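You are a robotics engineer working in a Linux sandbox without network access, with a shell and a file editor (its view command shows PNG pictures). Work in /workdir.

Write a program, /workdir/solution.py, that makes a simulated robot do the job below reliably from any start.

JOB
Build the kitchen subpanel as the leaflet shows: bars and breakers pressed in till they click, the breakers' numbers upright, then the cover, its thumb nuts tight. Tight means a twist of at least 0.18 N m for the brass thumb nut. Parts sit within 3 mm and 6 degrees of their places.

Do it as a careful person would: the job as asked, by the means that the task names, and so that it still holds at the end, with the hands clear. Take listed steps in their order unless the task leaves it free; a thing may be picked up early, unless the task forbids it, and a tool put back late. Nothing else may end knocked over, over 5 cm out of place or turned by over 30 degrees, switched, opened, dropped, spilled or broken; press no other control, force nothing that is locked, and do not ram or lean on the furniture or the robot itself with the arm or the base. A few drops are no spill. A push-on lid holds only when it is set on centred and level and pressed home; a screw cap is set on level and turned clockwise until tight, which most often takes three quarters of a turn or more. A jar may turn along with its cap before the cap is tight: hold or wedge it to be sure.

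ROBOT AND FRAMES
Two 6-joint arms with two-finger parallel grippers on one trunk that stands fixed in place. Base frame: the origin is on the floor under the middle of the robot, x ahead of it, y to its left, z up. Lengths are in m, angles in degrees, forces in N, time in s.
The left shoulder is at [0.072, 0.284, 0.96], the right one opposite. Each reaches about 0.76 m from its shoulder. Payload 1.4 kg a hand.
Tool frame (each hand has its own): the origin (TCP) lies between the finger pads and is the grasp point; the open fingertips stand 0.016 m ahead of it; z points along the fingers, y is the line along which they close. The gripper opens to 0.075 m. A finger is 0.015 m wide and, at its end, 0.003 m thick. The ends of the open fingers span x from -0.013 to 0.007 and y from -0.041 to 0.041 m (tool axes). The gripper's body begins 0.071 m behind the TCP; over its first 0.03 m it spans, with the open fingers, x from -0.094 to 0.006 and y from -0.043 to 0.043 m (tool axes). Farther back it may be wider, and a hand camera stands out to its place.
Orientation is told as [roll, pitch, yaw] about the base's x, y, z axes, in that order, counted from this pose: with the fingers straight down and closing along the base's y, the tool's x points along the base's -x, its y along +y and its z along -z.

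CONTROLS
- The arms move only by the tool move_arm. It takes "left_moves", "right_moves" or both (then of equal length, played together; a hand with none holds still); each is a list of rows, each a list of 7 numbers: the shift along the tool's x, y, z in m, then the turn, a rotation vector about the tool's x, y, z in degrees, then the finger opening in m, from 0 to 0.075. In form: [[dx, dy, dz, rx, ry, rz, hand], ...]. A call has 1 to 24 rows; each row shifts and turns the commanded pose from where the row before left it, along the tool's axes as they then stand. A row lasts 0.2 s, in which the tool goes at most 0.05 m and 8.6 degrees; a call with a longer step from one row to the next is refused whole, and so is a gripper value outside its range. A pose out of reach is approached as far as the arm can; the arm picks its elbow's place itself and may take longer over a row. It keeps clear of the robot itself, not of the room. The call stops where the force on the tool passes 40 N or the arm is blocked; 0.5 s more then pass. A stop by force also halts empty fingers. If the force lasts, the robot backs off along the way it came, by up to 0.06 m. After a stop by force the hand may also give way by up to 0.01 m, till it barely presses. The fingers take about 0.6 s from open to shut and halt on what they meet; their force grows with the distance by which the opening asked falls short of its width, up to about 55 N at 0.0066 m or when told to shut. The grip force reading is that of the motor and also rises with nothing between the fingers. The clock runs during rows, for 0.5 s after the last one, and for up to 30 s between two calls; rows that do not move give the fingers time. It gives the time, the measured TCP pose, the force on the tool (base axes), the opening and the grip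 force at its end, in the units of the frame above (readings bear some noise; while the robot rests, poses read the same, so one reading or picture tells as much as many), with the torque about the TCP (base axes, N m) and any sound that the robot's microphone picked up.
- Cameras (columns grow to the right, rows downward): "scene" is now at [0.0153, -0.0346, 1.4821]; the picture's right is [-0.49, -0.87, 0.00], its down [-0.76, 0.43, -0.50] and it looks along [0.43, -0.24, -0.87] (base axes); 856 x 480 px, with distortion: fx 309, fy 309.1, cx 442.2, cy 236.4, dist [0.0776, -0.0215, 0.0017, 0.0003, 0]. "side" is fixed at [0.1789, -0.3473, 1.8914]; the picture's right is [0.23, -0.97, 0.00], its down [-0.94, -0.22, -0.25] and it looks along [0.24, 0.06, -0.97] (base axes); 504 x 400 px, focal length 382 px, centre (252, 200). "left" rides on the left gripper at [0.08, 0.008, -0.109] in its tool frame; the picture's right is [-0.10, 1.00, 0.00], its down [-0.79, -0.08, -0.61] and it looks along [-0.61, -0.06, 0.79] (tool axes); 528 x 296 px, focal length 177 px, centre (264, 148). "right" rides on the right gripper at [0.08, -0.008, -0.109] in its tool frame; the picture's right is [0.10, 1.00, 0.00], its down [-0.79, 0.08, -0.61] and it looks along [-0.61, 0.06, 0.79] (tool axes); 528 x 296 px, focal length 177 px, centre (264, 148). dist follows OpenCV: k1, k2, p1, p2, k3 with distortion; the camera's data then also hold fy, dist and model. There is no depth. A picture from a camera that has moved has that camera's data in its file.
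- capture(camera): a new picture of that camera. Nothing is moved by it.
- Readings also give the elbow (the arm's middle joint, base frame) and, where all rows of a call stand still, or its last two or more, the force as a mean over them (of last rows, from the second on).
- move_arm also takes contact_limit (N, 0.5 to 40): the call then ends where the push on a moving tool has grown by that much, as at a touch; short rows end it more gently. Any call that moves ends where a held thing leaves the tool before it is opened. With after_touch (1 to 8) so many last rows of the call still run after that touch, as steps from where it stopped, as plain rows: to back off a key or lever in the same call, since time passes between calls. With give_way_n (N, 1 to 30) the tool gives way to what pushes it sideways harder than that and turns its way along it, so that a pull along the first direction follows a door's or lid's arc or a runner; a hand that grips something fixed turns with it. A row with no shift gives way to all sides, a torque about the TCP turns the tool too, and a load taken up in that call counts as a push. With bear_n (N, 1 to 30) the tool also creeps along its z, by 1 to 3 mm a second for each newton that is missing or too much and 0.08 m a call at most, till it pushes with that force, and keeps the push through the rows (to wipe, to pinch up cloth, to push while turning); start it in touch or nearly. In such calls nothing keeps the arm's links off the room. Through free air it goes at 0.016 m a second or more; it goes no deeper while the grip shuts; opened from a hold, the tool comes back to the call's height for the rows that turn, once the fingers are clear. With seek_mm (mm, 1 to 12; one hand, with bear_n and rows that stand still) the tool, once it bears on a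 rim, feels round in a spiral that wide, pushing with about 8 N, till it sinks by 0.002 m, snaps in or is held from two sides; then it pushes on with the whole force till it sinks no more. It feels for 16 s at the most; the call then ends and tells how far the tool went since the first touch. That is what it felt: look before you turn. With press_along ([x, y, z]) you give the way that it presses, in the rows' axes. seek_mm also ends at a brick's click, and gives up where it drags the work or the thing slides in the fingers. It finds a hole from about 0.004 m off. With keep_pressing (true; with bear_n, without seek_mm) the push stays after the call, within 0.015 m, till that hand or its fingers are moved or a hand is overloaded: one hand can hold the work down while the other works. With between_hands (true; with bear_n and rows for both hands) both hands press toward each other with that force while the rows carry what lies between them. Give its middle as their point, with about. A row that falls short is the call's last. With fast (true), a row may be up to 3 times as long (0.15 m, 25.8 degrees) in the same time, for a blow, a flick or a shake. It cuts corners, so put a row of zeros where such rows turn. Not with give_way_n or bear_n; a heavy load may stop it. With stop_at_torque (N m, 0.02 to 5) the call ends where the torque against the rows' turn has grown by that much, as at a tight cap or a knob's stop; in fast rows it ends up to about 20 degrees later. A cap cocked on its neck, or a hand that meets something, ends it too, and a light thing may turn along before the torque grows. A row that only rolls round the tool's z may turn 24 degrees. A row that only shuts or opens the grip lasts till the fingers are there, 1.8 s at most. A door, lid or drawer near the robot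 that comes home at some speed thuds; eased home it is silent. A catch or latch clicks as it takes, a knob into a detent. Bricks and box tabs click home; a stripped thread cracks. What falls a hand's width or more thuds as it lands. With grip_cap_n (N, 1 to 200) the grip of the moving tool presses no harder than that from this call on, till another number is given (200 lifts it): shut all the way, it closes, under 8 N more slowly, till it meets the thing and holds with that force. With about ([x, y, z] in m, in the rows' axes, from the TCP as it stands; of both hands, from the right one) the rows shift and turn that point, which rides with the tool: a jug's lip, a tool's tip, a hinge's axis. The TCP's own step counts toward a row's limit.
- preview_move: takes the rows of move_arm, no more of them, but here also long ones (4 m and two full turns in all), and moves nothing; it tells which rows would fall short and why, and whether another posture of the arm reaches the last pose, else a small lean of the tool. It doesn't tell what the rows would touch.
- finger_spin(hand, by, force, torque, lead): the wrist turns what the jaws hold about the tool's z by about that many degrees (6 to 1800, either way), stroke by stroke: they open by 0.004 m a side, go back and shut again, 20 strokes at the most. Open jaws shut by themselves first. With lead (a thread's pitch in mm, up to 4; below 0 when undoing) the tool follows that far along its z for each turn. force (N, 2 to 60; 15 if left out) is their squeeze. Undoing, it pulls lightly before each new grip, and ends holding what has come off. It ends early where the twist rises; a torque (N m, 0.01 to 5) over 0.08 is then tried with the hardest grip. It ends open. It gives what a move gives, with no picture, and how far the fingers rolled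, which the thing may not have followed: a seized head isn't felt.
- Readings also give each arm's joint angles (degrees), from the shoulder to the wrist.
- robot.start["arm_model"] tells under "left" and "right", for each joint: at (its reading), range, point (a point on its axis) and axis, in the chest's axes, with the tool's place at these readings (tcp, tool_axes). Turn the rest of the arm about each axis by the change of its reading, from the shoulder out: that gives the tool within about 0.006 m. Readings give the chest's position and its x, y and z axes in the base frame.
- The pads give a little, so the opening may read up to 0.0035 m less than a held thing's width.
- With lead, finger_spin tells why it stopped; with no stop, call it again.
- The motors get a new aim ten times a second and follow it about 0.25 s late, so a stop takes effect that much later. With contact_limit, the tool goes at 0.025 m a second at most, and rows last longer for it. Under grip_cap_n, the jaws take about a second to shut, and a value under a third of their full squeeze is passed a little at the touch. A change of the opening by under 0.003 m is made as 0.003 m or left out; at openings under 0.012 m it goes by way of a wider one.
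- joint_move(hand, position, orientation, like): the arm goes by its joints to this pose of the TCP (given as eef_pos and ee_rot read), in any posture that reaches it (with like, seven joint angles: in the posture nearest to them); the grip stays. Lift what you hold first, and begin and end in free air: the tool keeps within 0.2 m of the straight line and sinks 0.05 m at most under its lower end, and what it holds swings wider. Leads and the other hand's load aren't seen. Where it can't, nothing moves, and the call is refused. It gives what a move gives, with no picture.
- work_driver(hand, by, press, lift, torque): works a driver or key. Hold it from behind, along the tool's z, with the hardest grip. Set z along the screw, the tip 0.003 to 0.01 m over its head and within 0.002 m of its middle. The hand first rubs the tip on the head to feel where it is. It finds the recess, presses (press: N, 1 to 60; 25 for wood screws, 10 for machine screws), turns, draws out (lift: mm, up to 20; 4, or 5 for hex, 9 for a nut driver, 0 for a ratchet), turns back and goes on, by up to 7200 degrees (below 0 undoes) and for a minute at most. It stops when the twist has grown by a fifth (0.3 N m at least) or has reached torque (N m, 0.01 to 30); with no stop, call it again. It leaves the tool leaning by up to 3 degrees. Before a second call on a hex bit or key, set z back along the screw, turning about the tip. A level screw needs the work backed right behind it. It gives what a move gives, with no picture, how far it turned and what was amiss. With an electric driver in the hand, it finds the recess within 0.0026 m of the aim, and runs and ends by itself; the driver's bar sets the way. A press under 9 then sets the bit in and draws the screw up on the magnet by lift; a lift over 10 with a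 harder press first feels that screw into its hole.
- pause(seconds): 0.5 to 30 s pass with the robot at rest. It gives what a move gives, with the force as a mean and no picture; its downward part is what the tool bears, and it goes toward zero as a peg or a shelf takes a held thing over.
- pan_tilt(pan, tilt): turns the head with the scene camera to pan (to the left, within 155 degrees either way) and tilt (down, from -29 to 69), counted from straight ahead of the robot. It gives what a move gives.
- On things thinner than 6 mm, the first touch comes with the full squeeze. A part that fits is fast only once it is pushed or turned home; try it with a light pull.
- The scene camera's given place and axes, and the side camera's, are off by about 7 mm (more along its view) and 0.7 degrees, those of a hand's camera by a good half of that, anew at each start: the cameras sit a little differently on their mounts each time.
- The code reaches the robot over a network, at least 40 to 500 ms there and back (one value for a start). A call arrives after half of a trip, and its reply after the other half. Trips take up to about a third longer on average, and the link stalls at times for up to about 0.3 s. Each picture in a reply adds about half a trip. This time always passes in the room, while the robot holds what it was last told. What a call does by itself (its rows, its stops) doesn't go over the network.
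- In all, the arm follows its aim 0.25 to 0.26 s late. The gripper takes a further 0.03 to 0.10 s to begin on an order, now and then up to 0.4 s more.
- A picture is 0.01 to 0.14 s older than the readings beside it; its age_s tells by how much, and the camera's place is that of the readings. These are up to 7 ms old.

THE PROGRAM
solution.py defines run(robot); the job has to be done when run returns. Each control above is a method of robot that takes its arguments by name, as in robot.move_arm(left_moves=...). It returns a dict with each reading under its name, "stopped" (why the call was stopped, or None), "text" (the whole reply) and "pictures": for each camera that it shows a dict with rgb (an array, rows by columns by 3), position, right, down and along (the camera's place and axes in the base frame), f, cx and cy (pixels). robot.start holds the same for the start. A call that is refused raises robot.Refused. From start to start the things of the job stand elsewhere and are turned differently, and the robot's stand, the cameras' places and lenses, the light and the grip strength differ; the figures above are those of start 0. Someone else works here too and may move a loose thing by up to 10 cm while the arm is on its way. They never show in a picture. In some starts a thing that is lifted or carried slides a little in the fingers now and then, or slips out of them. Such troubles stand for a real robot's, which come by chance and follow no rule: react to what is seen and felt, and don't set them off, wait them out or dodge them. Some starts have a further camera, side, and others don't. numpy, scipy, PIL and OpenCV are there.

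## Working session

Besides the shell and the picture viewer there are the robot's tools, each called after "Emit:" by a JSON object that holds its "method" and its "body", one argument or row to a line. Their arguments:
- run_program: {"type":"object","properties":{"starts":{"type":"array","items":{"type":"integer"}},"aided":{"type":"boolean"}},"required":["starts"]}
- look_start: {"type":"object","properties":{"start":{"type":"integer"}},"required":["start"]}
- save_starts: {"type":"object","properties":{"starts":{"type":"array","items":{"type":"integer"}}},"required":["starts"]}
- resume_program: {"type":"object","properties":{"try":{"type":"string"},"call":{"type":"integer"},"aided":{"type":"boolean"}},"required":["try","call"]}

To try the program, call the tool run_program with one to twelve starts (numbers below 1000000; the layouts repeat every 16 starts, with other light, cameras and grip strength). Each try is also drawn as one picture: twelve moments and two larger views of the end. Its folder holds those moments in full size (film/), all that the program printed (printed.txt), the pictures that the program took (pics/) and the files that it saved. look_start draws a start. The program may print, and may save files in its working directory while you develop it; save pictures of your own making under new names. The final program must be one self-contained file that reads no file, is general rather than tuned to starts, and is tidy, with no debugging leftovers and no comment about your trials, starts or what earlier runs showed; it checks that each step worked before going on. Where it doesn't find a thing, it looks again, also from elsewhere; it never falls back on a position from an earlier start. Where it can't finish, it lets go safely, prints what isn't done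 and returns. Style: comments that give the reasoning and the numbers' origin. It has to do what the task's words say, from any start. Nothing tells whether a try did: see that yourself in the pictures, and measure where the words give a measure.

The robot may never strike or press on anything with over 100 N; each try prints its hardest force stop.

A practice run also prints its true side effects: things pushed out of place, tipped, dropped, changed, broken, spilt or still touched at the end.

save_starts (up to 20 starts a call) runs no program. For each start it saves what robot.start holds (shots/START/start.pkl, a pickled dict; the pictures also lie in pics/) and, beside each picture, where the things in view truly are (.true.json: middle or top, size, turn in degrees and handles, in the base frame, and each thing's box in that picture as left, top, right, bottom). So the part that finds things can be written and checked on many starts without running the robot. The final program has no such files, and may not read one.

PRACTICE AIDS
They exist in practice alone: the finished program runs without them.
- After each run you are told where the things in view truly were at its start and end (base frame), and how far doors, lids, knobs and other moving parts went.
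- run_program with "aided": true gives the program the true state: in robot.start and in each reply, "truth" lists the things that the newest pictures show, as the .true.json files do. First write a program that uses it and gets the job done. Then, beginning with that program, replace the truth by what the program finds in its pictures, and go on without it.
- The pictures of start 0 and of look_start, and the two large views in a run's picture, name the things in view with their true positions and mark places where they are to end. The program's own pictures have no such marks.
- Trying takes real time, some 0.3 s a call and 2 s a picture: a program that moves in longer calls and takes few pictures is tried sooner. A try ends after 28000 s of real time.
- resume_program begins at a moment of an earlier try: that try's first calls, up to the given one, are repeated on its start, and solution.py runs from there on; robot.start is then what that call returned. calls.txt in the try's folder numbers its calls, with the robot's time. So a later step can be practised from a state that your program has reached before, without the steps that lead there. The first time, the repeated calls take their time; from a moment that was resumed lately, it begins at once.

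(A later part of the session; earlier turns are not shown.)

```bash
cd /workdir; ls; wc -l src/*; sed -n 1,270p src/work.py
```

```text
__pycache__
ba0.py
boxfits.pkl
boxfits2.pkl
boxfits3.pkl
brkviews.pkl
build.py
cfg.json
data
dev.py
ed.py
ev.py
exs.py
fitbox.py
fitbrk.py
h1.npy
h2.npy
heldset.py
mkclose.py
mkdata.py
mkheld.py
mkheld2.py
mkheld3.py
mkheld4.py
mm.py
mont.py
mounts.pkl
mx.py
nn.py
o1
o2
pics
pl.py
prs.py
q1.py
q2.py
runs
shots
sol_drag.py
sol_main.py
sol_nut.py
sol_nut2.py
sol_press.py
sol_t.py
solution.py
src
src_v1
src_v2
src_v3
src_v4
src_v5
src_v6
src_v7
src_v8
src_v9
st.py
start0
t1.py
t2.py
t3.py
t_kin.py
tdet.py
tdet8.py
tex.py
tfar.py
theld.py
theld4.py
tin.py
top.py
tplan.py
tpress.py
tr.py
tri.pkl
up.py
v
vdet.py
zoom.py
      0 src/__pycache__
    230 src/arm.py
     45 src/cam.py
    148 src/cell.py
    158 src/colours.py
     59 src/devlog.py
    151 src/edges.py
     69 src/explore.py
     91 src/grips.py
     59 src/hand.py
      1 src/head.txt
    116 src/kin.py
     64 src/lab.py
     51 src/parts.py
    249 src/plan.py
    133 src/room.py
    298 src/search.py
    126 src/shapes.py
     20 src/tap.py
    616 src/work.py
   2684 total
from plan import *


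def widest(cell, thing, tools, width, most=0.02):
    """The widest opening, up to most beyond the thing's width, at which the gripper keeps clear at these poses."""
    openings = np.minimum(width + np.arange(most, 0.005, -0.002), 0.075)
    gaps = [hand_gap(np.array(tools), opening, cell.solids(thing)[1:]).min() for opening in openings]
    return openings[np.argmax(np.minimum(gaps, 0.004) + 0.3 * openings)]


def approach(cell, thing, T, width, opening):
    """The pose just clear of a thing from which the gripper has the most room on its way to the grasp T."""
    ways = np.array([mix * np.array([0, 0, 1]) - (1 - mix) * T[:3, 2] for mix in (1, 0.67, 0.33, 0)])
    ways = pose(ways[:, None] / np.linalg.norm(ways, axis=1)[:, None, None] * np.arange(0.004, 0.041, 0.004)[:, None]) @ T
    way = max(ways, key=lambda tools: np.minimum(hand_gap(tools, opening, cell.solids()[1:]), 0.008).sum())
    clear = hand_gap(way, max(width - 0.008, 0), [(thing.kind.blocks, thing.T)]) > 0.006
    return way[max(clear.argmax(), 2) if clear.any() else -1]


def look_closely(cell, arm, thing):
    """Brings the map of a thing and its neighbours, and the tool's place among them, up to date.

    If the thing isn't there, it is looked for elsewhere, and the answer is False."""
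    cam = arm.picture()
    snap(cell, ("close", cell.things.index(thing)))  #dev
    located = cell.locate(arm, cam)
    if not examine(cell, arm, cam, thing) and not examine(cell, arm, cam, thing, 0.13):
        cell.phantoms.append((thing.name, thing.middle))
        look_again(cell, arm, thing, thing.middle)
        return False
    if thing.resting:
        # That the thing rests on the bench tells the camera's height and tilt, also where the box is out of sight.
        shapes, things = cell.scene(cam, arm)
        k = things.index(thing)
        fit = Fit(cam, shapes, [k, 0] if located else [k], [k], diagonal(loose(0.002, 0.3), planar(thing.T, 0.003, rad(2))), BENCH, False)
        thing.T = fit.things[k][1]
        arm.believe(cam.T)
        note("close", "located" if located else "", cell.last_locate[0], "%.2f" % cell.last_locate[1], fmt(cell.last_locate[2][:3]), fmt(fit.x[:3] * 1e3))  #dev
    for other in cell.things:
        if other is not thing and other.T is not None and not other.home and np.linalg.norm(other.middle - thing.middle) < 0.13:
            old = other.T
            fit = cell.refit(arm, cam, other, 0.003, 3)
            if fit.share.max() < 0.45:
                other.T = old
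                # A neighbour in good view that doesn't match may lie another way, and so be in the fingers' way.
                if fit.count > 100 and other.name != "cover":
                    examine(cell, arm, cam, other, 0.03)
    return True


def moved(A, B):
    """Whether two poses differ by more than a plan's slack."""
    return np.linalg.norm((A - B)[:3, 3]) > 0.015 or np.linalg.norm((A - B)[:3, :3]) > 0.3


def take(cell, arm, thing, g):
    """Picks a thing up with its grasp number g. Returns False if a look shows that the plan no longer holds."""
    G, width, planned = thing.kind.tools[g], thing.kind.widths[g], thing.T
    arm.grip(widest(cell, thing, [planned @ G], width))
    cell.travel(arm, arm.solve(lookout(planned @ G))[0])
    if not look_closely(cell, arm, thing):
        thing.blame(g, 1.0)
        return False
    thing.T = min(thing.T @ thing.kind.turns, key=lambda T: np.linalg.norm(T - planned))
    T = thing.T @ G
    opening = widest(cell, thing, [T], width)
    if moved(T, planned @ G) or not np.isfinite(strain(*arm.solve(T), 0.5)) or hand_gap(T[None], opening, cell.solids(thing)[1:])[0] < 0:
        note("replan", fmt(six(inv(planned) @ thing.T)), strain(*arm.solve(T), 0.5))  #dev
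        thing.blame(g, 0.2)
        return False
    arm.grip(opening)
    hover = approach(cell, thing, T, width, opening)
    arm.line(hover, speed=0.06)
    arm.settle(hover, 0.0018, PAD, tries=3)
    arm.line(T, speed=0.04)
    if arm.settle(T, 0.0018, PAD, 0.8) < 0.005:
        arm.grip(0)
    note("gripped", fmt(six(inv(T) @ arm.tool())), "w %.1f of %.1f, open %.0f" % (arm.width * 1e3, width * 1e3, opening * 1e3), fmt((hover - T)[:3, 3] * 1e3, 0))  #dev
    # The pads give by up to 3.5 mm.
    if not -0.005 < arm.width - width < 0.002:
        arm.grip(opening)
        arm.line(hover, lookout(T))
        thing.lead = 0.0
        raise Setback("the fingers missed")
    # The pads have turned and pushed the thing's faces into line with their own.
    off = inv(T) @ arm.tool()
    cell.held, cell.origin, arm.load = thing, thing.T if thing.resting else None, arm.width
    cell.grasp = cell.anchor = G @ pose(off[:3, 3] * (1, 0, 1), rot(1, logm(off[:3, :3])[1]))
    cell.down, cell.slid = -T[2, :3], False
    arm.line(up(arm.tool(), 0.03))
    return True


def drag(cell, thing, after, start, end):
    """Draws a thing over the bench with the shut fingertips on its top, from start to end, towards the pose after."""
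    planned = thing.T
    cost, arm, tools, tip = drag_hand(cell, np.linspace(start, end, 3), cell.solids(thing))
    note("drag", thing.name, "%.1f" % cost, arm.hand, fmt(start[:2] * 1e3, 0), fmt((end - start)[:2] * 1e3, 0))  #dev
    arm.grip(0)
    cell.travel(arm, arm.solve(lookout(tools[0]))[0])
    if not look_closely(cell, arm, thing):
        return
    thing.T = min(thing.T @ thing.kind.turns, key=lambda T: np.linalg.norm(T - planned))
    if moved(thing.T, planned):
        return
    shift = pose(apply(thing.T @ inv(planned), start) - start)
    tools, thing.pulled = shift @ tools, thing.pulled + 1
    # Pads grip better than the bench does, so a few newtons take the thing along; a two-pole breaker slips at 3 N.
    force, way = 6 if "green" in thing.name else 4, (end - start) / np.linalg.norm(end - start)
    arm.settle(arm.over(tools[0], 0.008, tip), 0.002, tip, turn=0.01)
    arm.push((0, 0, -force), tip, arm.lower(tools[0], tip))
    arm.line(*tools[1:], speed=0.04, touch=True, bend=arm.bend(force * (0.5 * way - (0, 0, 1)), tip))
    thing.T = shift @ after
    arm.relax()
    arm.line(up(arm.tool(), 0.02), lookout(arm.tool()))
    look_closely(cell, arm, thing)


def watch(cell, arm, T):
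    """Looks at the held thing and the box. Returns the thing's shift and turn from pose T, and whether it showed."""
    cam = arm.picture()
    snap(cell, "watch")  #dev
    share = refit_held(cell, arm, cam)
    cell.locate(arm, cam)
    miss = offset(T, arm.tool() @ inv(cell.grasp))
    note("watch", mmd(miss), "held %.2f" % share, fmt(six(inv(cell.anchor) @ cell.grasp)), "slid" * cell.slid, cell.last_locate[0], "%.2f" % cell.last_locate[1], truly(cell, cell.held, arm.tool() @ inv(cell.grasp)))  #dev
    cell.scene(cam, arm); show(cell, cam, [cell.held.T], cell.held)  #dev
    return miss, share > 0.1


def align(cell, arm, T, height, within, turn=0.03, tries=5):
    """Brings the held thing to where it will sink by this height to pose T, by pictures of it and of the box."""
    for k in range(tries + 1):
        hover = arm.over(T @ cell.grasp, height, cell.foot)
        if k and arm.settle(hover, within, cell.foot, turn=turn, tries=0) < within:
            return
        if k < tries:
            arm.settle(hover, 0.7 * within, cell.foot, turn=turn)
            if not watch(cell, arm, hover @ inv(cell.grasp))[1]:
                raise Setback("the camera doesn't see what the hand holds")


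def carry(cell, arm, poses, fees, entry, height):
    """Takes the held thing to about this height over that of the poses which suits the grasp best, and returns the pose."""
    there, solids = None, cell.solids()
    for _ in range(4):
        tools = poses @ cell.grasp
        cost = fees + strain(*arm.solve(tools), 0.5)
        if entry is not None:
            cost += strain(*arm.solve(entry @ tools), 0.3) / 2 + squint(tools, solids)
        some = np.isfinite(cost)
        if some.any():
            cost[some] += tightness([arm], tools[some], np.full(some.sum(), arm.width), solids)[0]
        if not np.isfinite(cost.min()):
            break
        if there is not None and cost[there] < cost.min() + 1.5:
            return poses[there]
        there = cost.argmin()
        note("carry to", there, "%.1f" % cost[there])  #dev
        cell.travel(arm, arm.solve(arm.over(tools[there], height, cell.foot))[0])
        watch(cell, arm, poses[there])
    raise Setback("the grasp doesn't suit the place")


def touch_down(cell, arm, T, force):
    """Lowers the held thing to pose T and lets it bear with a force. Returns its shift and turn from T."""
    joints = arm.lower(T @ cell.grasp, cell.foot)
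    pre = offset(T, arm.tool() @ inv(cell.grasp))  #dev
    arm.push((0, 0, -force), cell.foot, joints)
    mid = offset(T, arm.tool() @ inv(cell.grasp))  #dev
    arm.relax()
    note("down", mmd(pre), mmd(mid), mmd(offset(T, arm.tool() @ inv(cell.grasp))))  #dev
    return offset(T, arm.tool() @ inv(cell.grasp))


def let_go(cell, arm, T):
    """Opens the fingers on the held thing, which comes to rest at T, and draws the hand away."""
    thing, tool, width = cell.held, arm.tool(), arm.width + 0.001
    opening = widest(cell, thing, [tool], width, 0.014)
    cell.held, thing.T = None, T
    arm.grip(opening)
    arm.line(approach(cell, thing, tool, width, opening), lookout(tool), speed=0.06)


def put_down(cell, arm, T):
    """Sets the held thing on the bench: at pose T, or elsewhere if there is none or the way it is held doesn't allow that."""
    thing = cell.held
    stops, tolls = stops_for(cell, thing)
    # Held so that it can't be set on any face, it is let go with its lowest corner, or the fingers', just over the bench.
    tools = pose(stops[::7, None, :3, 3], rot(2, rad([-60, 0, 60])) @ rot(1, rad(-30)) @ DOWN).reshape(-1, 4, 4)
    balls = cell.balls(arm)
    tools[:, 2, 3] += BENCH + 0.002 - (apply(tools, balls[:, :3])[..., 2] - balls[:, 3]).min(1)
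    if T is not None:
        stops, tolls = np.concatenate([[T], stops]), np.r_[0, 4 + tolls + np.linalg.norm(stops - T, axis=(1, 2))]
    T = carry(cell, arm, np.concatenate([stops, tools @ inv(cell.grasp)]), np.r_[tolls, np.full(len(tools), 30)], None, 0.03)
    arm.settle(arm.over(T @ cell.grasp, 0.012, cell.foot), 0.003, cell.foot, turn=0.06)
    let_go(cell, arm, pose(touch_down(cell, arm, T, 2.0)[:3] * (1, 1, 0)) @ T)
    if not thing.resting:
        look_again(cell, arm, thing, thing.middle)


def fingertips(cell, S, spots, opening):
    """The arm, the tool pose and the point between the fingertips that press on one of the spots with the least bend in the joints.

    The tips stand side by side along the box, and the hand leans about that line, so both bear and the part can't tip."""
    yaws, leans, points = (v.ravel() for v in np.mgrid[-30:31:5, -70:31:2, :len(spots)])
    R = S[:3, :3] @ rot(2, rad(yaws)) @ rot(1, rad(leans)) @ DOWN
    low = FINGERS[((R @ FINGERS[:, :3].T)[:, 2] - FINGERS[:, 3]).argmin(1)]
    tips = low[:, :3] * (1, 0, 1) - low[:, 3:4] * R[:, 2]
    tools = pose(apply(S, spots)[points] - (R @ tips[..., None])[..., 0], R)
    room, options = crowding(hand_gap(up(tools, 0.004), opening, cell.solids()) + 0.001) + 0.2 * points, []
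    for arm in cell.arms:
        joints, spare = arm.solve(tools)
        bends = np.abs(jacobian(arm.hand, joints, tips)[:, 2] / STIFFNESS)
        cost = strain(joints, spare) + 300 * bends.max(1) + 200 * bends.sum(1) + 400 * bends[:, 4:].sum(1) + np.where(spare > 0.011, 0, 9)
        options += zip(cost + room, [arm] * len(R), tools, tips)
    note("fingertip cost %.1f" % min(o[0] for o in options))  #dev
    return min(options, key=lambda option: option[0])[1:]


def force_home(cell, arm, S, tip, joints, sweep):
    """Presses harder and harder from these joint readings, till the part in the seat S clicks. Returns whether it did.

    The push has to aim at the middle of the part's foot. Its line is uncertain, so it sweeps round by these slopes."""
    clicks, way = cell.clicks, S[:3, 3] - apply(arm.tool(), tip)
    # The joints' friction turns the push outward by about 4 degrees.
    way = way / -way[2] - 0.07 * np.array([np.cos(joints[0]), np.sin(joints[0]), 0])
    ways = way + np.array([(0, 0), (1, 0), (0, 1), (-1, 0), (0, -1), (1, 0), (0, 0)]) * sweep @ S[:3, :2].T
    # At 11.5 degrees of bend in a joint the arm stops as blocked, and at 40 N by force.
    most = ways * np.minimum(rad(11) / np.abs(arm.bend(ways, tip)).max(1, keepdims=True), 32)
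    for share in (0.45, 0.75, 1, 1):
        with contextlib.suppress(Stopped):
            arm.push([*share * most, 0.2 * most[0]], tip, joints, 0.07)
        slid = (apply(arm.tool(), tip) - S[:3, 3])[:2]
        note("press", "%.1f" % (share * -most[0, 2]), fmt(way, 2), fmt(slid * 1e3), fmt(share * -most[:5, 2], 0), arm.reply["stopped"], "snap" * (cell.clicks > clicks))  #dev
        if cell.clicks > clicks or np.linalg.norm(slid) > 0.014:
            break
    return cell.clicks > clicks


def press(cell, thing, S):
    """Presses a part into its seat S with the fingertips on its top. Returns whether it clicked."""
    # The spots lie a little short of the middle, since the tips roll outward under load; a breaker's toggle may be in the way.
    opening, spots, sweep = ((0.008, [(-0.002, 0, 0.024)], (0.17, 0.35)) if "bar" in thing.name else
                             (0.012, [(x, 0, NOSE / 1000) for x in (0.001, 0.004, 0.007)], (0.2, 0.08)))
    thing.T = S
    arm, T, tip = fingertips(cell, S, spots, opening)
    arm.grip(opening)
    cell.travel(arm, arm.solve(arm.over(T, 0.025, tip))[0])
    cam = arm.picture()
    snap(cell, ("press", cell.things.index(thing)))  #dev
    cell.locate(arm, cam)
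    claim(cell, cam, thing)
    for shift, turn in ((0.002, 2), (0.005, 4)):
        poses, merits, borne = judge(cell, arm, cam, thing, lookalikes(thing, [S], cam), shift, turn)
        best = merits.argmax()
        note("seated", fmt(six(inv(S) @ poses[best])), *[fmt(v, 2) for v in cell.last_judge[::2]], borne[best], arm.hand, "lean %.0f" % np.degrees(np.arccos(-T[2, 2])), truly(cell, thing, poses[best]))  #dev
        if borne[best]:
            break
    show(cell, cam, [poses[best]], thing)  #dev
    thing.T = poses[best] if borne[best] else None
    if thing.T is None or not on_seat(thing, S):
        return False
    miss, length = offset(S, thing.T, spots[0])[:3], S[:3, thing.kind.size[:2].argmax()]
    start = pose(miss) @ T
    arm.settle(arm.over(start, 0.008, tip), 0.0012, tip, turn=0.01)
    joints, drawn = arm.lower(start, tip), 0.0
    arm.push((0, 0, -4), tip, joints)
    if abs(miss @ length) > 0.0028:
        # A part that far off may stand on the funnel's rim, and would shoot away: it is first drawn along under a light push.wc: src/__pycache__: Is a directory
```

```bash
cd /workdir; sed -n 271,620p src/work.py
```

```text
        before = arm.tool()
        arm.push(-4.5 * np.sign(miss @ length) * length - (0, 0, 6), tip, joints)
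        arm.push((0, 0, -4), tip, joints)
        drawn = abs(offset(before, arm.tool(), tip)[:3] @ length)
        note("drawn %.1f" % (drawn * 1e3))  #dev
    clicked = drawn < 0.002 and force_home(cell, arm, S, tip, joints, sweep)
    arm.relax()
    arm.line(up(arm.tool(), 0.025))
    return clicked


def fit_bar(cell, arm, thing, S):
    goal = carry(cell, arm, *goals_for(cell, thing.name, S), 0.025)
    # Tilted, it is drawn against the pocket's near wall, or its far edge would fall on the funnel.
    tilted = goal[2, 2] < 0.999
    bearing = (0, 0, -3.5) - 2 * tilted * S[:3, 0]
    for _ in range(3):
        align(cell, arm, goal, 0.012, 0.0014, tries=3)
        joints, ends = arm.lower(goal @ cell.grasp, cell.foot), []
        # The bar is worked to and fro along its length. In the pocket it then moves only by what the arm gives.
        for forces in ((0, 4), (-4,), (4,), (0,)):
            arm.push(bearing + np.outer(forces, S[:3, 1]), cell.foot, joints, 0.04)
            ends.append(apply(arm.tool(), cell.foot) @ S[:3, 1])
        arm.relax()
        note("worked", fmt((np.array(ends) - S[:3, 3] @ S[:3, 1]) * 1e3))  #dev
        # The pocket's funnel takes each end of the bar from 3.2 mm off.
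        miss = watch(cell, arm, goal)[0]
        across = abs(miss[0] - 0.001 * tilted) + abs(miss[5]) * thing.kind.size[1] / 2
        if ends[2] - ends[1] < 0.0085 and across < 0.0035 and np.abs(miss[1:3]).max() < 0.007:
            return let_go(cell, arm, S)
        arm.line(arm.over(goal @ cell.grasp, 0.014, cell.foot))
    raise Setback("the bar doesn't find its pocket")


def slip_between(cell, arm, S, side):
    """Two neighbours leave a breaker 0.8 mm a side. So it goes in rolled: low edge first, then sliding down one of them."""
    low, toward = apply(inv(cell.grasp), (0, side * 0.0123, 0)), side * S[:3, 1]
    for _ in range(4):
        start = rolled(S, side, 0.004, 7, 0.004)
        align(cell, arm, start, 0.017, 0.0015, 0.04, 3)
        arm.lower(start @ cell.grasp, low)
        note("edge down", fmt(six(inv(start) @ arm.tool() @ inv(cell.grasp))))  #dev
        if offset(start @ cell.grasp, arm.tool(), low)[2] < 0.0035:
            arm.line(rolled(S, side, 0.006, 7) @ cell.grasp, speed=0.01, touch=True, bend=arm.bend(2 * toward - (0, 0, 0.5), low))
            note("edge across", fmt(six(inv(rolled(S, side, 0.006, 7)) @ arm.tool() @ inv(cell.grasp))))  #dev
            arm.line(*[rolled(S, side, *step) @ cell.grasp for step in ((0.009, 2.5), (0.02, 2), (0.028, 1))], speed=0.02, touch=True,
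                     bend=arm.bend(toward - (0, 0, 1), low))
            note("between", mmd(offset(rolled(S, side, 0.028, 1), arm.tool() @ inv(cell.grasp))))  #dev
            if offset(rolled(S, side, 0.028, 1) @ cell.grasp, arm.tool(), low)[2] < 0.007:
                return
        arm.line(arm.over(start @ cell.grasp, 0.02, low), speed=0.05)
    raise Setback("the breaker doesn't get between its neighbours")


def fit_breaker(cell, arm, thing, S):
    sides = neighbours(cell, S, thing.kind.size[1])
    carry(cell, arm, *goals_for(cell, thing.name, S), 0.06 if sides else 0.03)
    if len(sides) == 2:
        slip_between(cell, arm, S, sides[0])
    elif sides:
        beside = S @ pose((0, -0.007 * sides[0], 0.025)) @ cell.grasp
        arm.line(up(beside, 0.047))
        arm.settle(up(beside, 0.047), 0.003, cell.foot, tries=2)
        arm.line(beside, speed=0.05)
    # Over a neighbour the fingers can't go all the way down: from there the breaker slides.
    solids = cell.solids()
    end = next(up(S, h) for h in np.arange(0, 0.03, 0.001) if hand_gap(up(S, h)[None] @ cell.grasp, arm.width + 0.008, solids)[0] > 0.001)
    for _ in range(3):
        align(cell, arm, end, 0.008 if sides else 0.022, 0.0015, 0.02, 3)
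        touch_down(cell, arm, end, 2.0)
        # The tray's funnel takes the breaker from 3.2 mm off.
        miss = watch(cell, arm, end)[0]
        if np.abs(miss[:2]).max() < 0.0035 and miss[2] < 0.005:
            return let_go(cell, arm, S)
    raise Setback("the breaker doesn't find its place")


def slide_on(cell, arm, end, depth, turn):
    """Sets the held thing on its studs and lets it down them, by this depth, to the pose end."""
    top, angles = up(end, depth), np.arange(0, 4.1 * np.pi, np.pi / 6)
    for _ in range(4):
        align(cell, arm, top, 0.01, 0.001, turn, 5)
        note("aligned", mmd(offset(top, arm.tool() @ inv(cell.grasp))))  #dev
        for radius in (0, 0.002, 0.004):
            if radius:
                # It rests on a stud's tip: it feels round under a light push, till the hole comes by.
                spiral = np.c_[np.cos(angles), np.sin(angles), 0 * angles] * np.linspace(radius - 0.002, radius, len(angles))[:, None]
                arm.line(*pose(spiral) @ up(top, -0.003) @ cell.grasp, speed=0.012, touch=True, bend=arm.bend((0, 0, -1), cell.foot))
                note("spiral", radius, mmd(offset(top, arm.tool() @ inv(cell.grasp))))  #dev
            elif touch_down(cell, arm, up(top, -0.004), 1.0)[2] > 0.0045:
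                continue
            if offset(top, arm.tool() @ inv(cell.grasp))[2] < -0.0015:
                arm.line(end @ cell.grasp, speed=0.02, touch=True, bend=arm.bend((0, 0, -1), cell.foot))
                if watch(cell, arm, end)[0][2] < 0.0045:
                    return
        arm.line(up(arm.tool(), 0.008), arm.over(top @ cell.grasp, 0.015, cell.foot), speed=0.04)
        watch(cell, arm, top)
    raise Setback("it doesn't find its studs")


def fit_cover(cell, arm, thing, S):
    carry(cell, arm, *goals_for(cell, thing.name, S), 0.045)
    slide_on(cell, arm, S, STUD_TIP / 1000 - RIM / 1000, 0.12)
    let_go(cell, arm, S)


def check_cover(cell, thing, S):
    """Looks from both sides whether the cover lies on the box's rim."""
    misses = []
    for arm, y in zip(cell.arms, (0.1, -0.1)):
        for cam in hand_view(cell, arm, (-0.03, y, 0.06), (-0.2, y, 0.2)):
            thing.T = S
            if cell.locate(arm, cam) and cell.refit(arm, cam, thing, 0.002, 1, 2).share.max() > 0.4:
                misses.append(np.linalg.norm(offset(S, thing.T, (-0.03, y, 0))[:3]))
            note("cover", fmt(six(inv(S) @ thing.T)), fmt(cell.last_locate[3:], 2), misses, truly(cell, thing, thing.T))  #dev
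            show(cell, cam, [thing.T], thing)  #dev
    thing.T = S if np.mean(misses or 1) < 0.003 else None
    return thing.T is not None


def best_stroke(cell, thing, S):
    """The arm and the tool poses of the longest clockwise stroke round a stud, the hand leaning about its closing axis."""
    grasps = thing.kind.tools[thing.kind.tools[:, 1, 1] > 0]
    tools = up(S, 0.002) @ pose(R=rot(2, -rad(np.arange(0, 360, 5)))) @ grasps[:, None]
    flat, solids, options = tools.reshape(-1, 4, 4), cell.solids(thing), []
    gap = np.minimum(hand_gap(flat, 0.026, solids), hand_gap(flat, 0.044, solids))
    for arm in cell.arms:
        joints, spare = arm.solve(flat)
        cost = np.where((gap > 0.003) & (spare > 0.008), strain(joints, spare, 1.5), np.inf).reshape(len(grasps), -1)
        for row, way in zip(np.tile(cost, 2), np.tile(tools, (1, 2, 1, 1))):
            for first in np.nonzero(np.isinf(row[:-1]) & np.isfinite(row[1:]))[0][:2] + 1:
                count = np.isinf(np.r_[row[first:], np.inf]).argmax()
                options.append((count - row[first:first + count].mean(), arm, way[first:first + count]))
    return max(options, key=lambda option: option[0], default=(0, None, None))[1:]


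def nut_height(cell, arm, thing, way):
    """Goes to look at a nut from the start of its stroke. Returns how far it stands over the cover."""
    S = thing.T
    cell.travel(arm, arm.solve(lookout(way[0]))[0])
    cam = arm.picture()
    cell.locate(arm, cam)
    shapes, things = cell.scene(cam, arm)
    k = things.index(thing)
    fit = Fit(cam, shapes, [k], [k], diagonal(np.zeros((6, 0)), np.diag([0.0003, 0.0003, 0.005, 0.005, 0.005, 0])), BENCH)
    note("nut height", fmt(fit.x[6:9] * 1e3), "%.2f" % fit.share[k], cell.last_locate[0], "%.2f" % cell.last_locate[1], truly(cell, thing, S))  #dev
    show(cell, cam, [fit.things[k][1]], thing)  #dev
    return fit.x[8]


def stroke(arm, way, squeeze, twist, turning):
    """Grips a nut and turns it along the way till the twist grows by so much. Returns the degrees turned, and whether it did."""
    arm.grip(0, grip_cap_n=squeeze)
    if not 0.021 < arm.width < 0.028:
        raise Setback("no nut between the fingers")
    start, tight = arm.tool(), False
    try:
        arm.follow(arm.solve(way[1:])[0], touch=True, turning=turning, stop_at_torque=twist)
    except Stopped as stop:
        tight = "torque" in str(stop)
        if not tight:
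            raise
    finally:
        note("stroke", squeeze, tight, "w %.1f f %.0f" % (arm.width * 1e3, arm.reply[arm.hand + "_gripper_force"]), "tz %.2f" % arm.reply[arm.hand + "_torque"][2], fmt(six(inv(way[-1]) @ arm.tool())), arm.reply.get("heard"))  #dev
        k = np.linalg.norm(way - arm.tool(), axis=(1, 2)).argmin()
        arm.grip(0.044, grip_cap_n=200)
    arm.follow(arm.solve(way[k::-1])[0])
    return 5 * k, tight


def tighten(cell, thing, S):
    """Runs a nut down its stud and tightens it. Returns whether it is tight on the cover."""
    arm, way = best_stroke(cell, thing, S)
    if arm is None:
        return False
    arm.grip(0.044)
    thing.T = S
    before = nut_height(cell, arm, thing, way)
    arm.line(up(way[0], 0.025), up(way[0], THREAD), speed=0.06)
    turned, firm, done = 0, False, False
    while not done and turned < 360 * (TURNS + 3):
        here = up(way, THREAD * max(1 - turned / 360 / TURNS, 0))
        # Squeezed with 25 N the pads slip at about 0.35 N m, which spares the thread when the nut comes home at speed.
        # Then the full grip and a slow turn have to meet 0.3 N m at once: well over the 0.18 asked for.
        by, tight = stroke(arm, here[:6], 200, 0.3, 8) if firm else stroke(arm, here, 25, 0.2, 37)
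        turned, done, firm = turned + by, firm and tight, tight
    note("turned", turned, done)  #dev
    arm.line(up(arm.tool(), 0.025))
    # A nut that binds early stands high. The height seen is off by up to 3 mm, but by the same before and after.
    after = nut_height(cell, arm, thing, way)
    return done and (turned > 180 * TURNS or after < 0.0025 or before - after > 0.003)


def fit_nut(cell, arm, thing, S):
    end = carry(cell, arm, *goals_for(cell, thing.name, S), 0.03)
    slide_on(cell, arm, end, (STUD_TIP - RIM - 2) / 1000 - THREAD, 0.03)
    let_go(cell, arm, end)


# For each sort of part: how it is brought onto its seat, and how it is made fast there.
METHODS = dict(bar=(fit_bar, press), breaker=(fit_breaker, press), cover=(fit_cover, check_cover), nut=(fit_nut, tighten))


def transfer(cell, thing, steps, S):
    """Carries out a plan's first step. If that is also its last, and there is a seat S, the thing goes onto that."""
    note("plan", thing.name, desc(thing, steps))  #dev
    arm, g, thing.T, goal = steps[0]
    try:
        if take(cell, arm, thing, g):
            if len(steps) > 1 or S is None:
                put_down(cell, arm, goal)
            else:
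                METHODS[thing.name.split()[-1]][0](cell, arm, thing, S)
    except Setback:
        thing.blame(g, 1.5)
        raise


def next_move(cell, things, goals, S=None, spared=()):
    """The move that best helps one of the things towards the goal poses, as a function to call; None if there is none."""
    cost, steps, thing = min(((*plan(cell, t, *goals), t) for t in things), key=lambda option: option[0])
    hardship = effort(cell, thing, thing.T, cell.solids(thing)) if steps else np.inf
    note("next", thing.name, "%.1f %.1f" % (cost, hardship))  #dev
    # A thing that is hard to grasp where it lies is first pulled to a better place.
    for t in things if not steps else [thing] if hardship > 4 else []:
        cost, pull = plan_pull(cell, t) if t.resting and t.name != "cover" else (np.inf, None)
        if cost + t.pulled < hardship:
            return functools.partial(drag, cell, t, *pull)
    if steps:
        return functools.partial(transfer, cell, thing, steps, S)
    # Where neither works, it is hemmed in: that neighbour goes whose absence, with that of the nearer ones, frees it.
    for t in things if len(spared) < 2 else ():
        others = [o for o in cell.things if o.T is not None and not o.home and o is not t and o not in spared and o.name != "cover"]
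        others = sorted(others, key=lambda o: np.linalg.norm(o.middle - t.middle))[:5]
        for k, other in enumerate(others):
            if plan(cell, t, *goals, without=others[:k + 1])[1] or t.resting and plan_pull(cell, t, others[:k + 1])[1]:
                move = next_move(cell, [other], (*stops_for(cell, other, avoid=[(t.middle, 0.2), (other.middle, 0.1)]), None), spared=(*spared, t))
                if move:
                    return move
    return None


def choose(cell, name, S):
    """The next move for a part of this name and its seat S, or None."""
    loose = [t for t in cell.things if t.T is not None and not t.home]
    # What lies behind the box is fetched out first: to get at it, the hand's camera has to dip into the empty box.
    bench, _, *fixed = cell.solids(*loose)
    built = [block("steel", 100, 150, (0, STUD_TIP + 5))], cell.box
    for t in loose:
        if t.name != name and apply(inv(cell.box), t.middle)[0] > 0.1:
            if effort(cell, t, t.T, [bench, built, *fixed]) > effort(cell, t, t.T, [bench, *fixed]) + 4:
                if move := next_move(cell, [t], (*stops_for(cell, t), None)):
                    return move
    things = [t for t in loose if t.name == name]
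    # One that is in the box already would be in another's way.
    things = [t for t in things if not t.resting] or things
    return next_move(cell, things, goals_for(cell, name, S), S) if things else None


def recover(cell):
    """Frees the hand after a setback: what it has lost is looked for, and what it holds is put back."""
    arm, thing, cell.arm.load = cell.arm, cell.held, 0.0
    arm.relax()
    where = arm.tool()
    arm.line(up(where, 0.04), speed=0.06)
    if thing and arm.width < 0.005:
        cell.held = None
        look_again(cell, arm, thing, where[:3, 3])
    elif thing:
        arm.load = arm.width
        put_down(cell, arm, cell.origin)


def on_seat(thing, S):
    """Whether a thing stands on the seat S, or up its stud, give or take what a picture from afar leaves open."""
    miss = min((offset(S, T) for T in thing.T @ thing.kind.turns), key=lambda miss: np.linalg.norm(miss[3:]))
    return np.linalg.norm(miss / (0.005, 0.005, 0.009, 0.15, 0.15, 0.2)) < 1


def install(cell, name, S):
    """Brings a part of this name to its seat S and makes it fast, deciding anew after every move. Returns whether that worked."""
    troubled, failures = False, 0
    for _ in range(30):
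        try:
            if troubled:
                recover(cell)
            troubled = False
            save(cell, name)  #dev
            things = [t for t in cell.things if t.name == name and not t.home and t.T is not None]
            thing = next((t for t in things if on_seat(t, S)), None)
            # After three vain tries a part is taken out and set in afresh, but a nut is never pulled at.
            if thing and (failures % 4 < 3 or "nut" in name):
                failures += 1
                if METHODS[name.split()[-1]][1](cell, thing, S):
                    thing.T, thing.home = S, True
                    return True
                note("NOT FAST", name)  #dev
                if thing.T is None:
                    look_again(cell, cell.arm, thing, S[:3, 3])
            elif move := choose(cell, name, S):
                failures += bool(thing)
                move()
            else:
                note("NO MOVE", name, len(things))  #dev
                failures += 3
                for t in things:
                    t.T, t.mishaps = None, 0.0
                survey(cell)
        except Setback as setback:
            note("SETBACK", name, setback)  #dev
            troubled = True
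        if failures > 8 and not troubled:
            break
    return False


def begin(cell):
    """Finds the box, calibrates both arms on it and finds the parts. Returns whether there is a box."""
    cell.things = [Thing(name) for name in TELLTALE for part, _ in LEAFLET if part == name]
    cams = [find_box(cell)]
    if cell.box is not None:
        for arm in cell.arms:
            cams += cell.calibrate(arm)
        survey(cell, cams)
    return cell.box is not None


def stand_down(cell):
    """Puts down what a hand may still hold, and takes both hands away."""
    for step in (recover, recover, *[functools.partial(Cell.park, arm=arm) for arm in cell.arms * 2]):
        if cell.held or step is not recover:
            with contextlib.suppress(Setback):
                step(cell)


def run(robot):
    cv2.setNumThreads(1)
    cell, left = Cell(robot), list(LEAFLET)
    try:
        if begin(cell):
            while left and install(cell, left[0][0], cell.box @ left[0][1]):
                left.pop(0)
    except Setback as setback:
        print("Stopped:", setback)
    stand_down(cell)
    print("Not done: " + ", ".join(name for name, _ in left) if left else "The subpanel is built.")
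```

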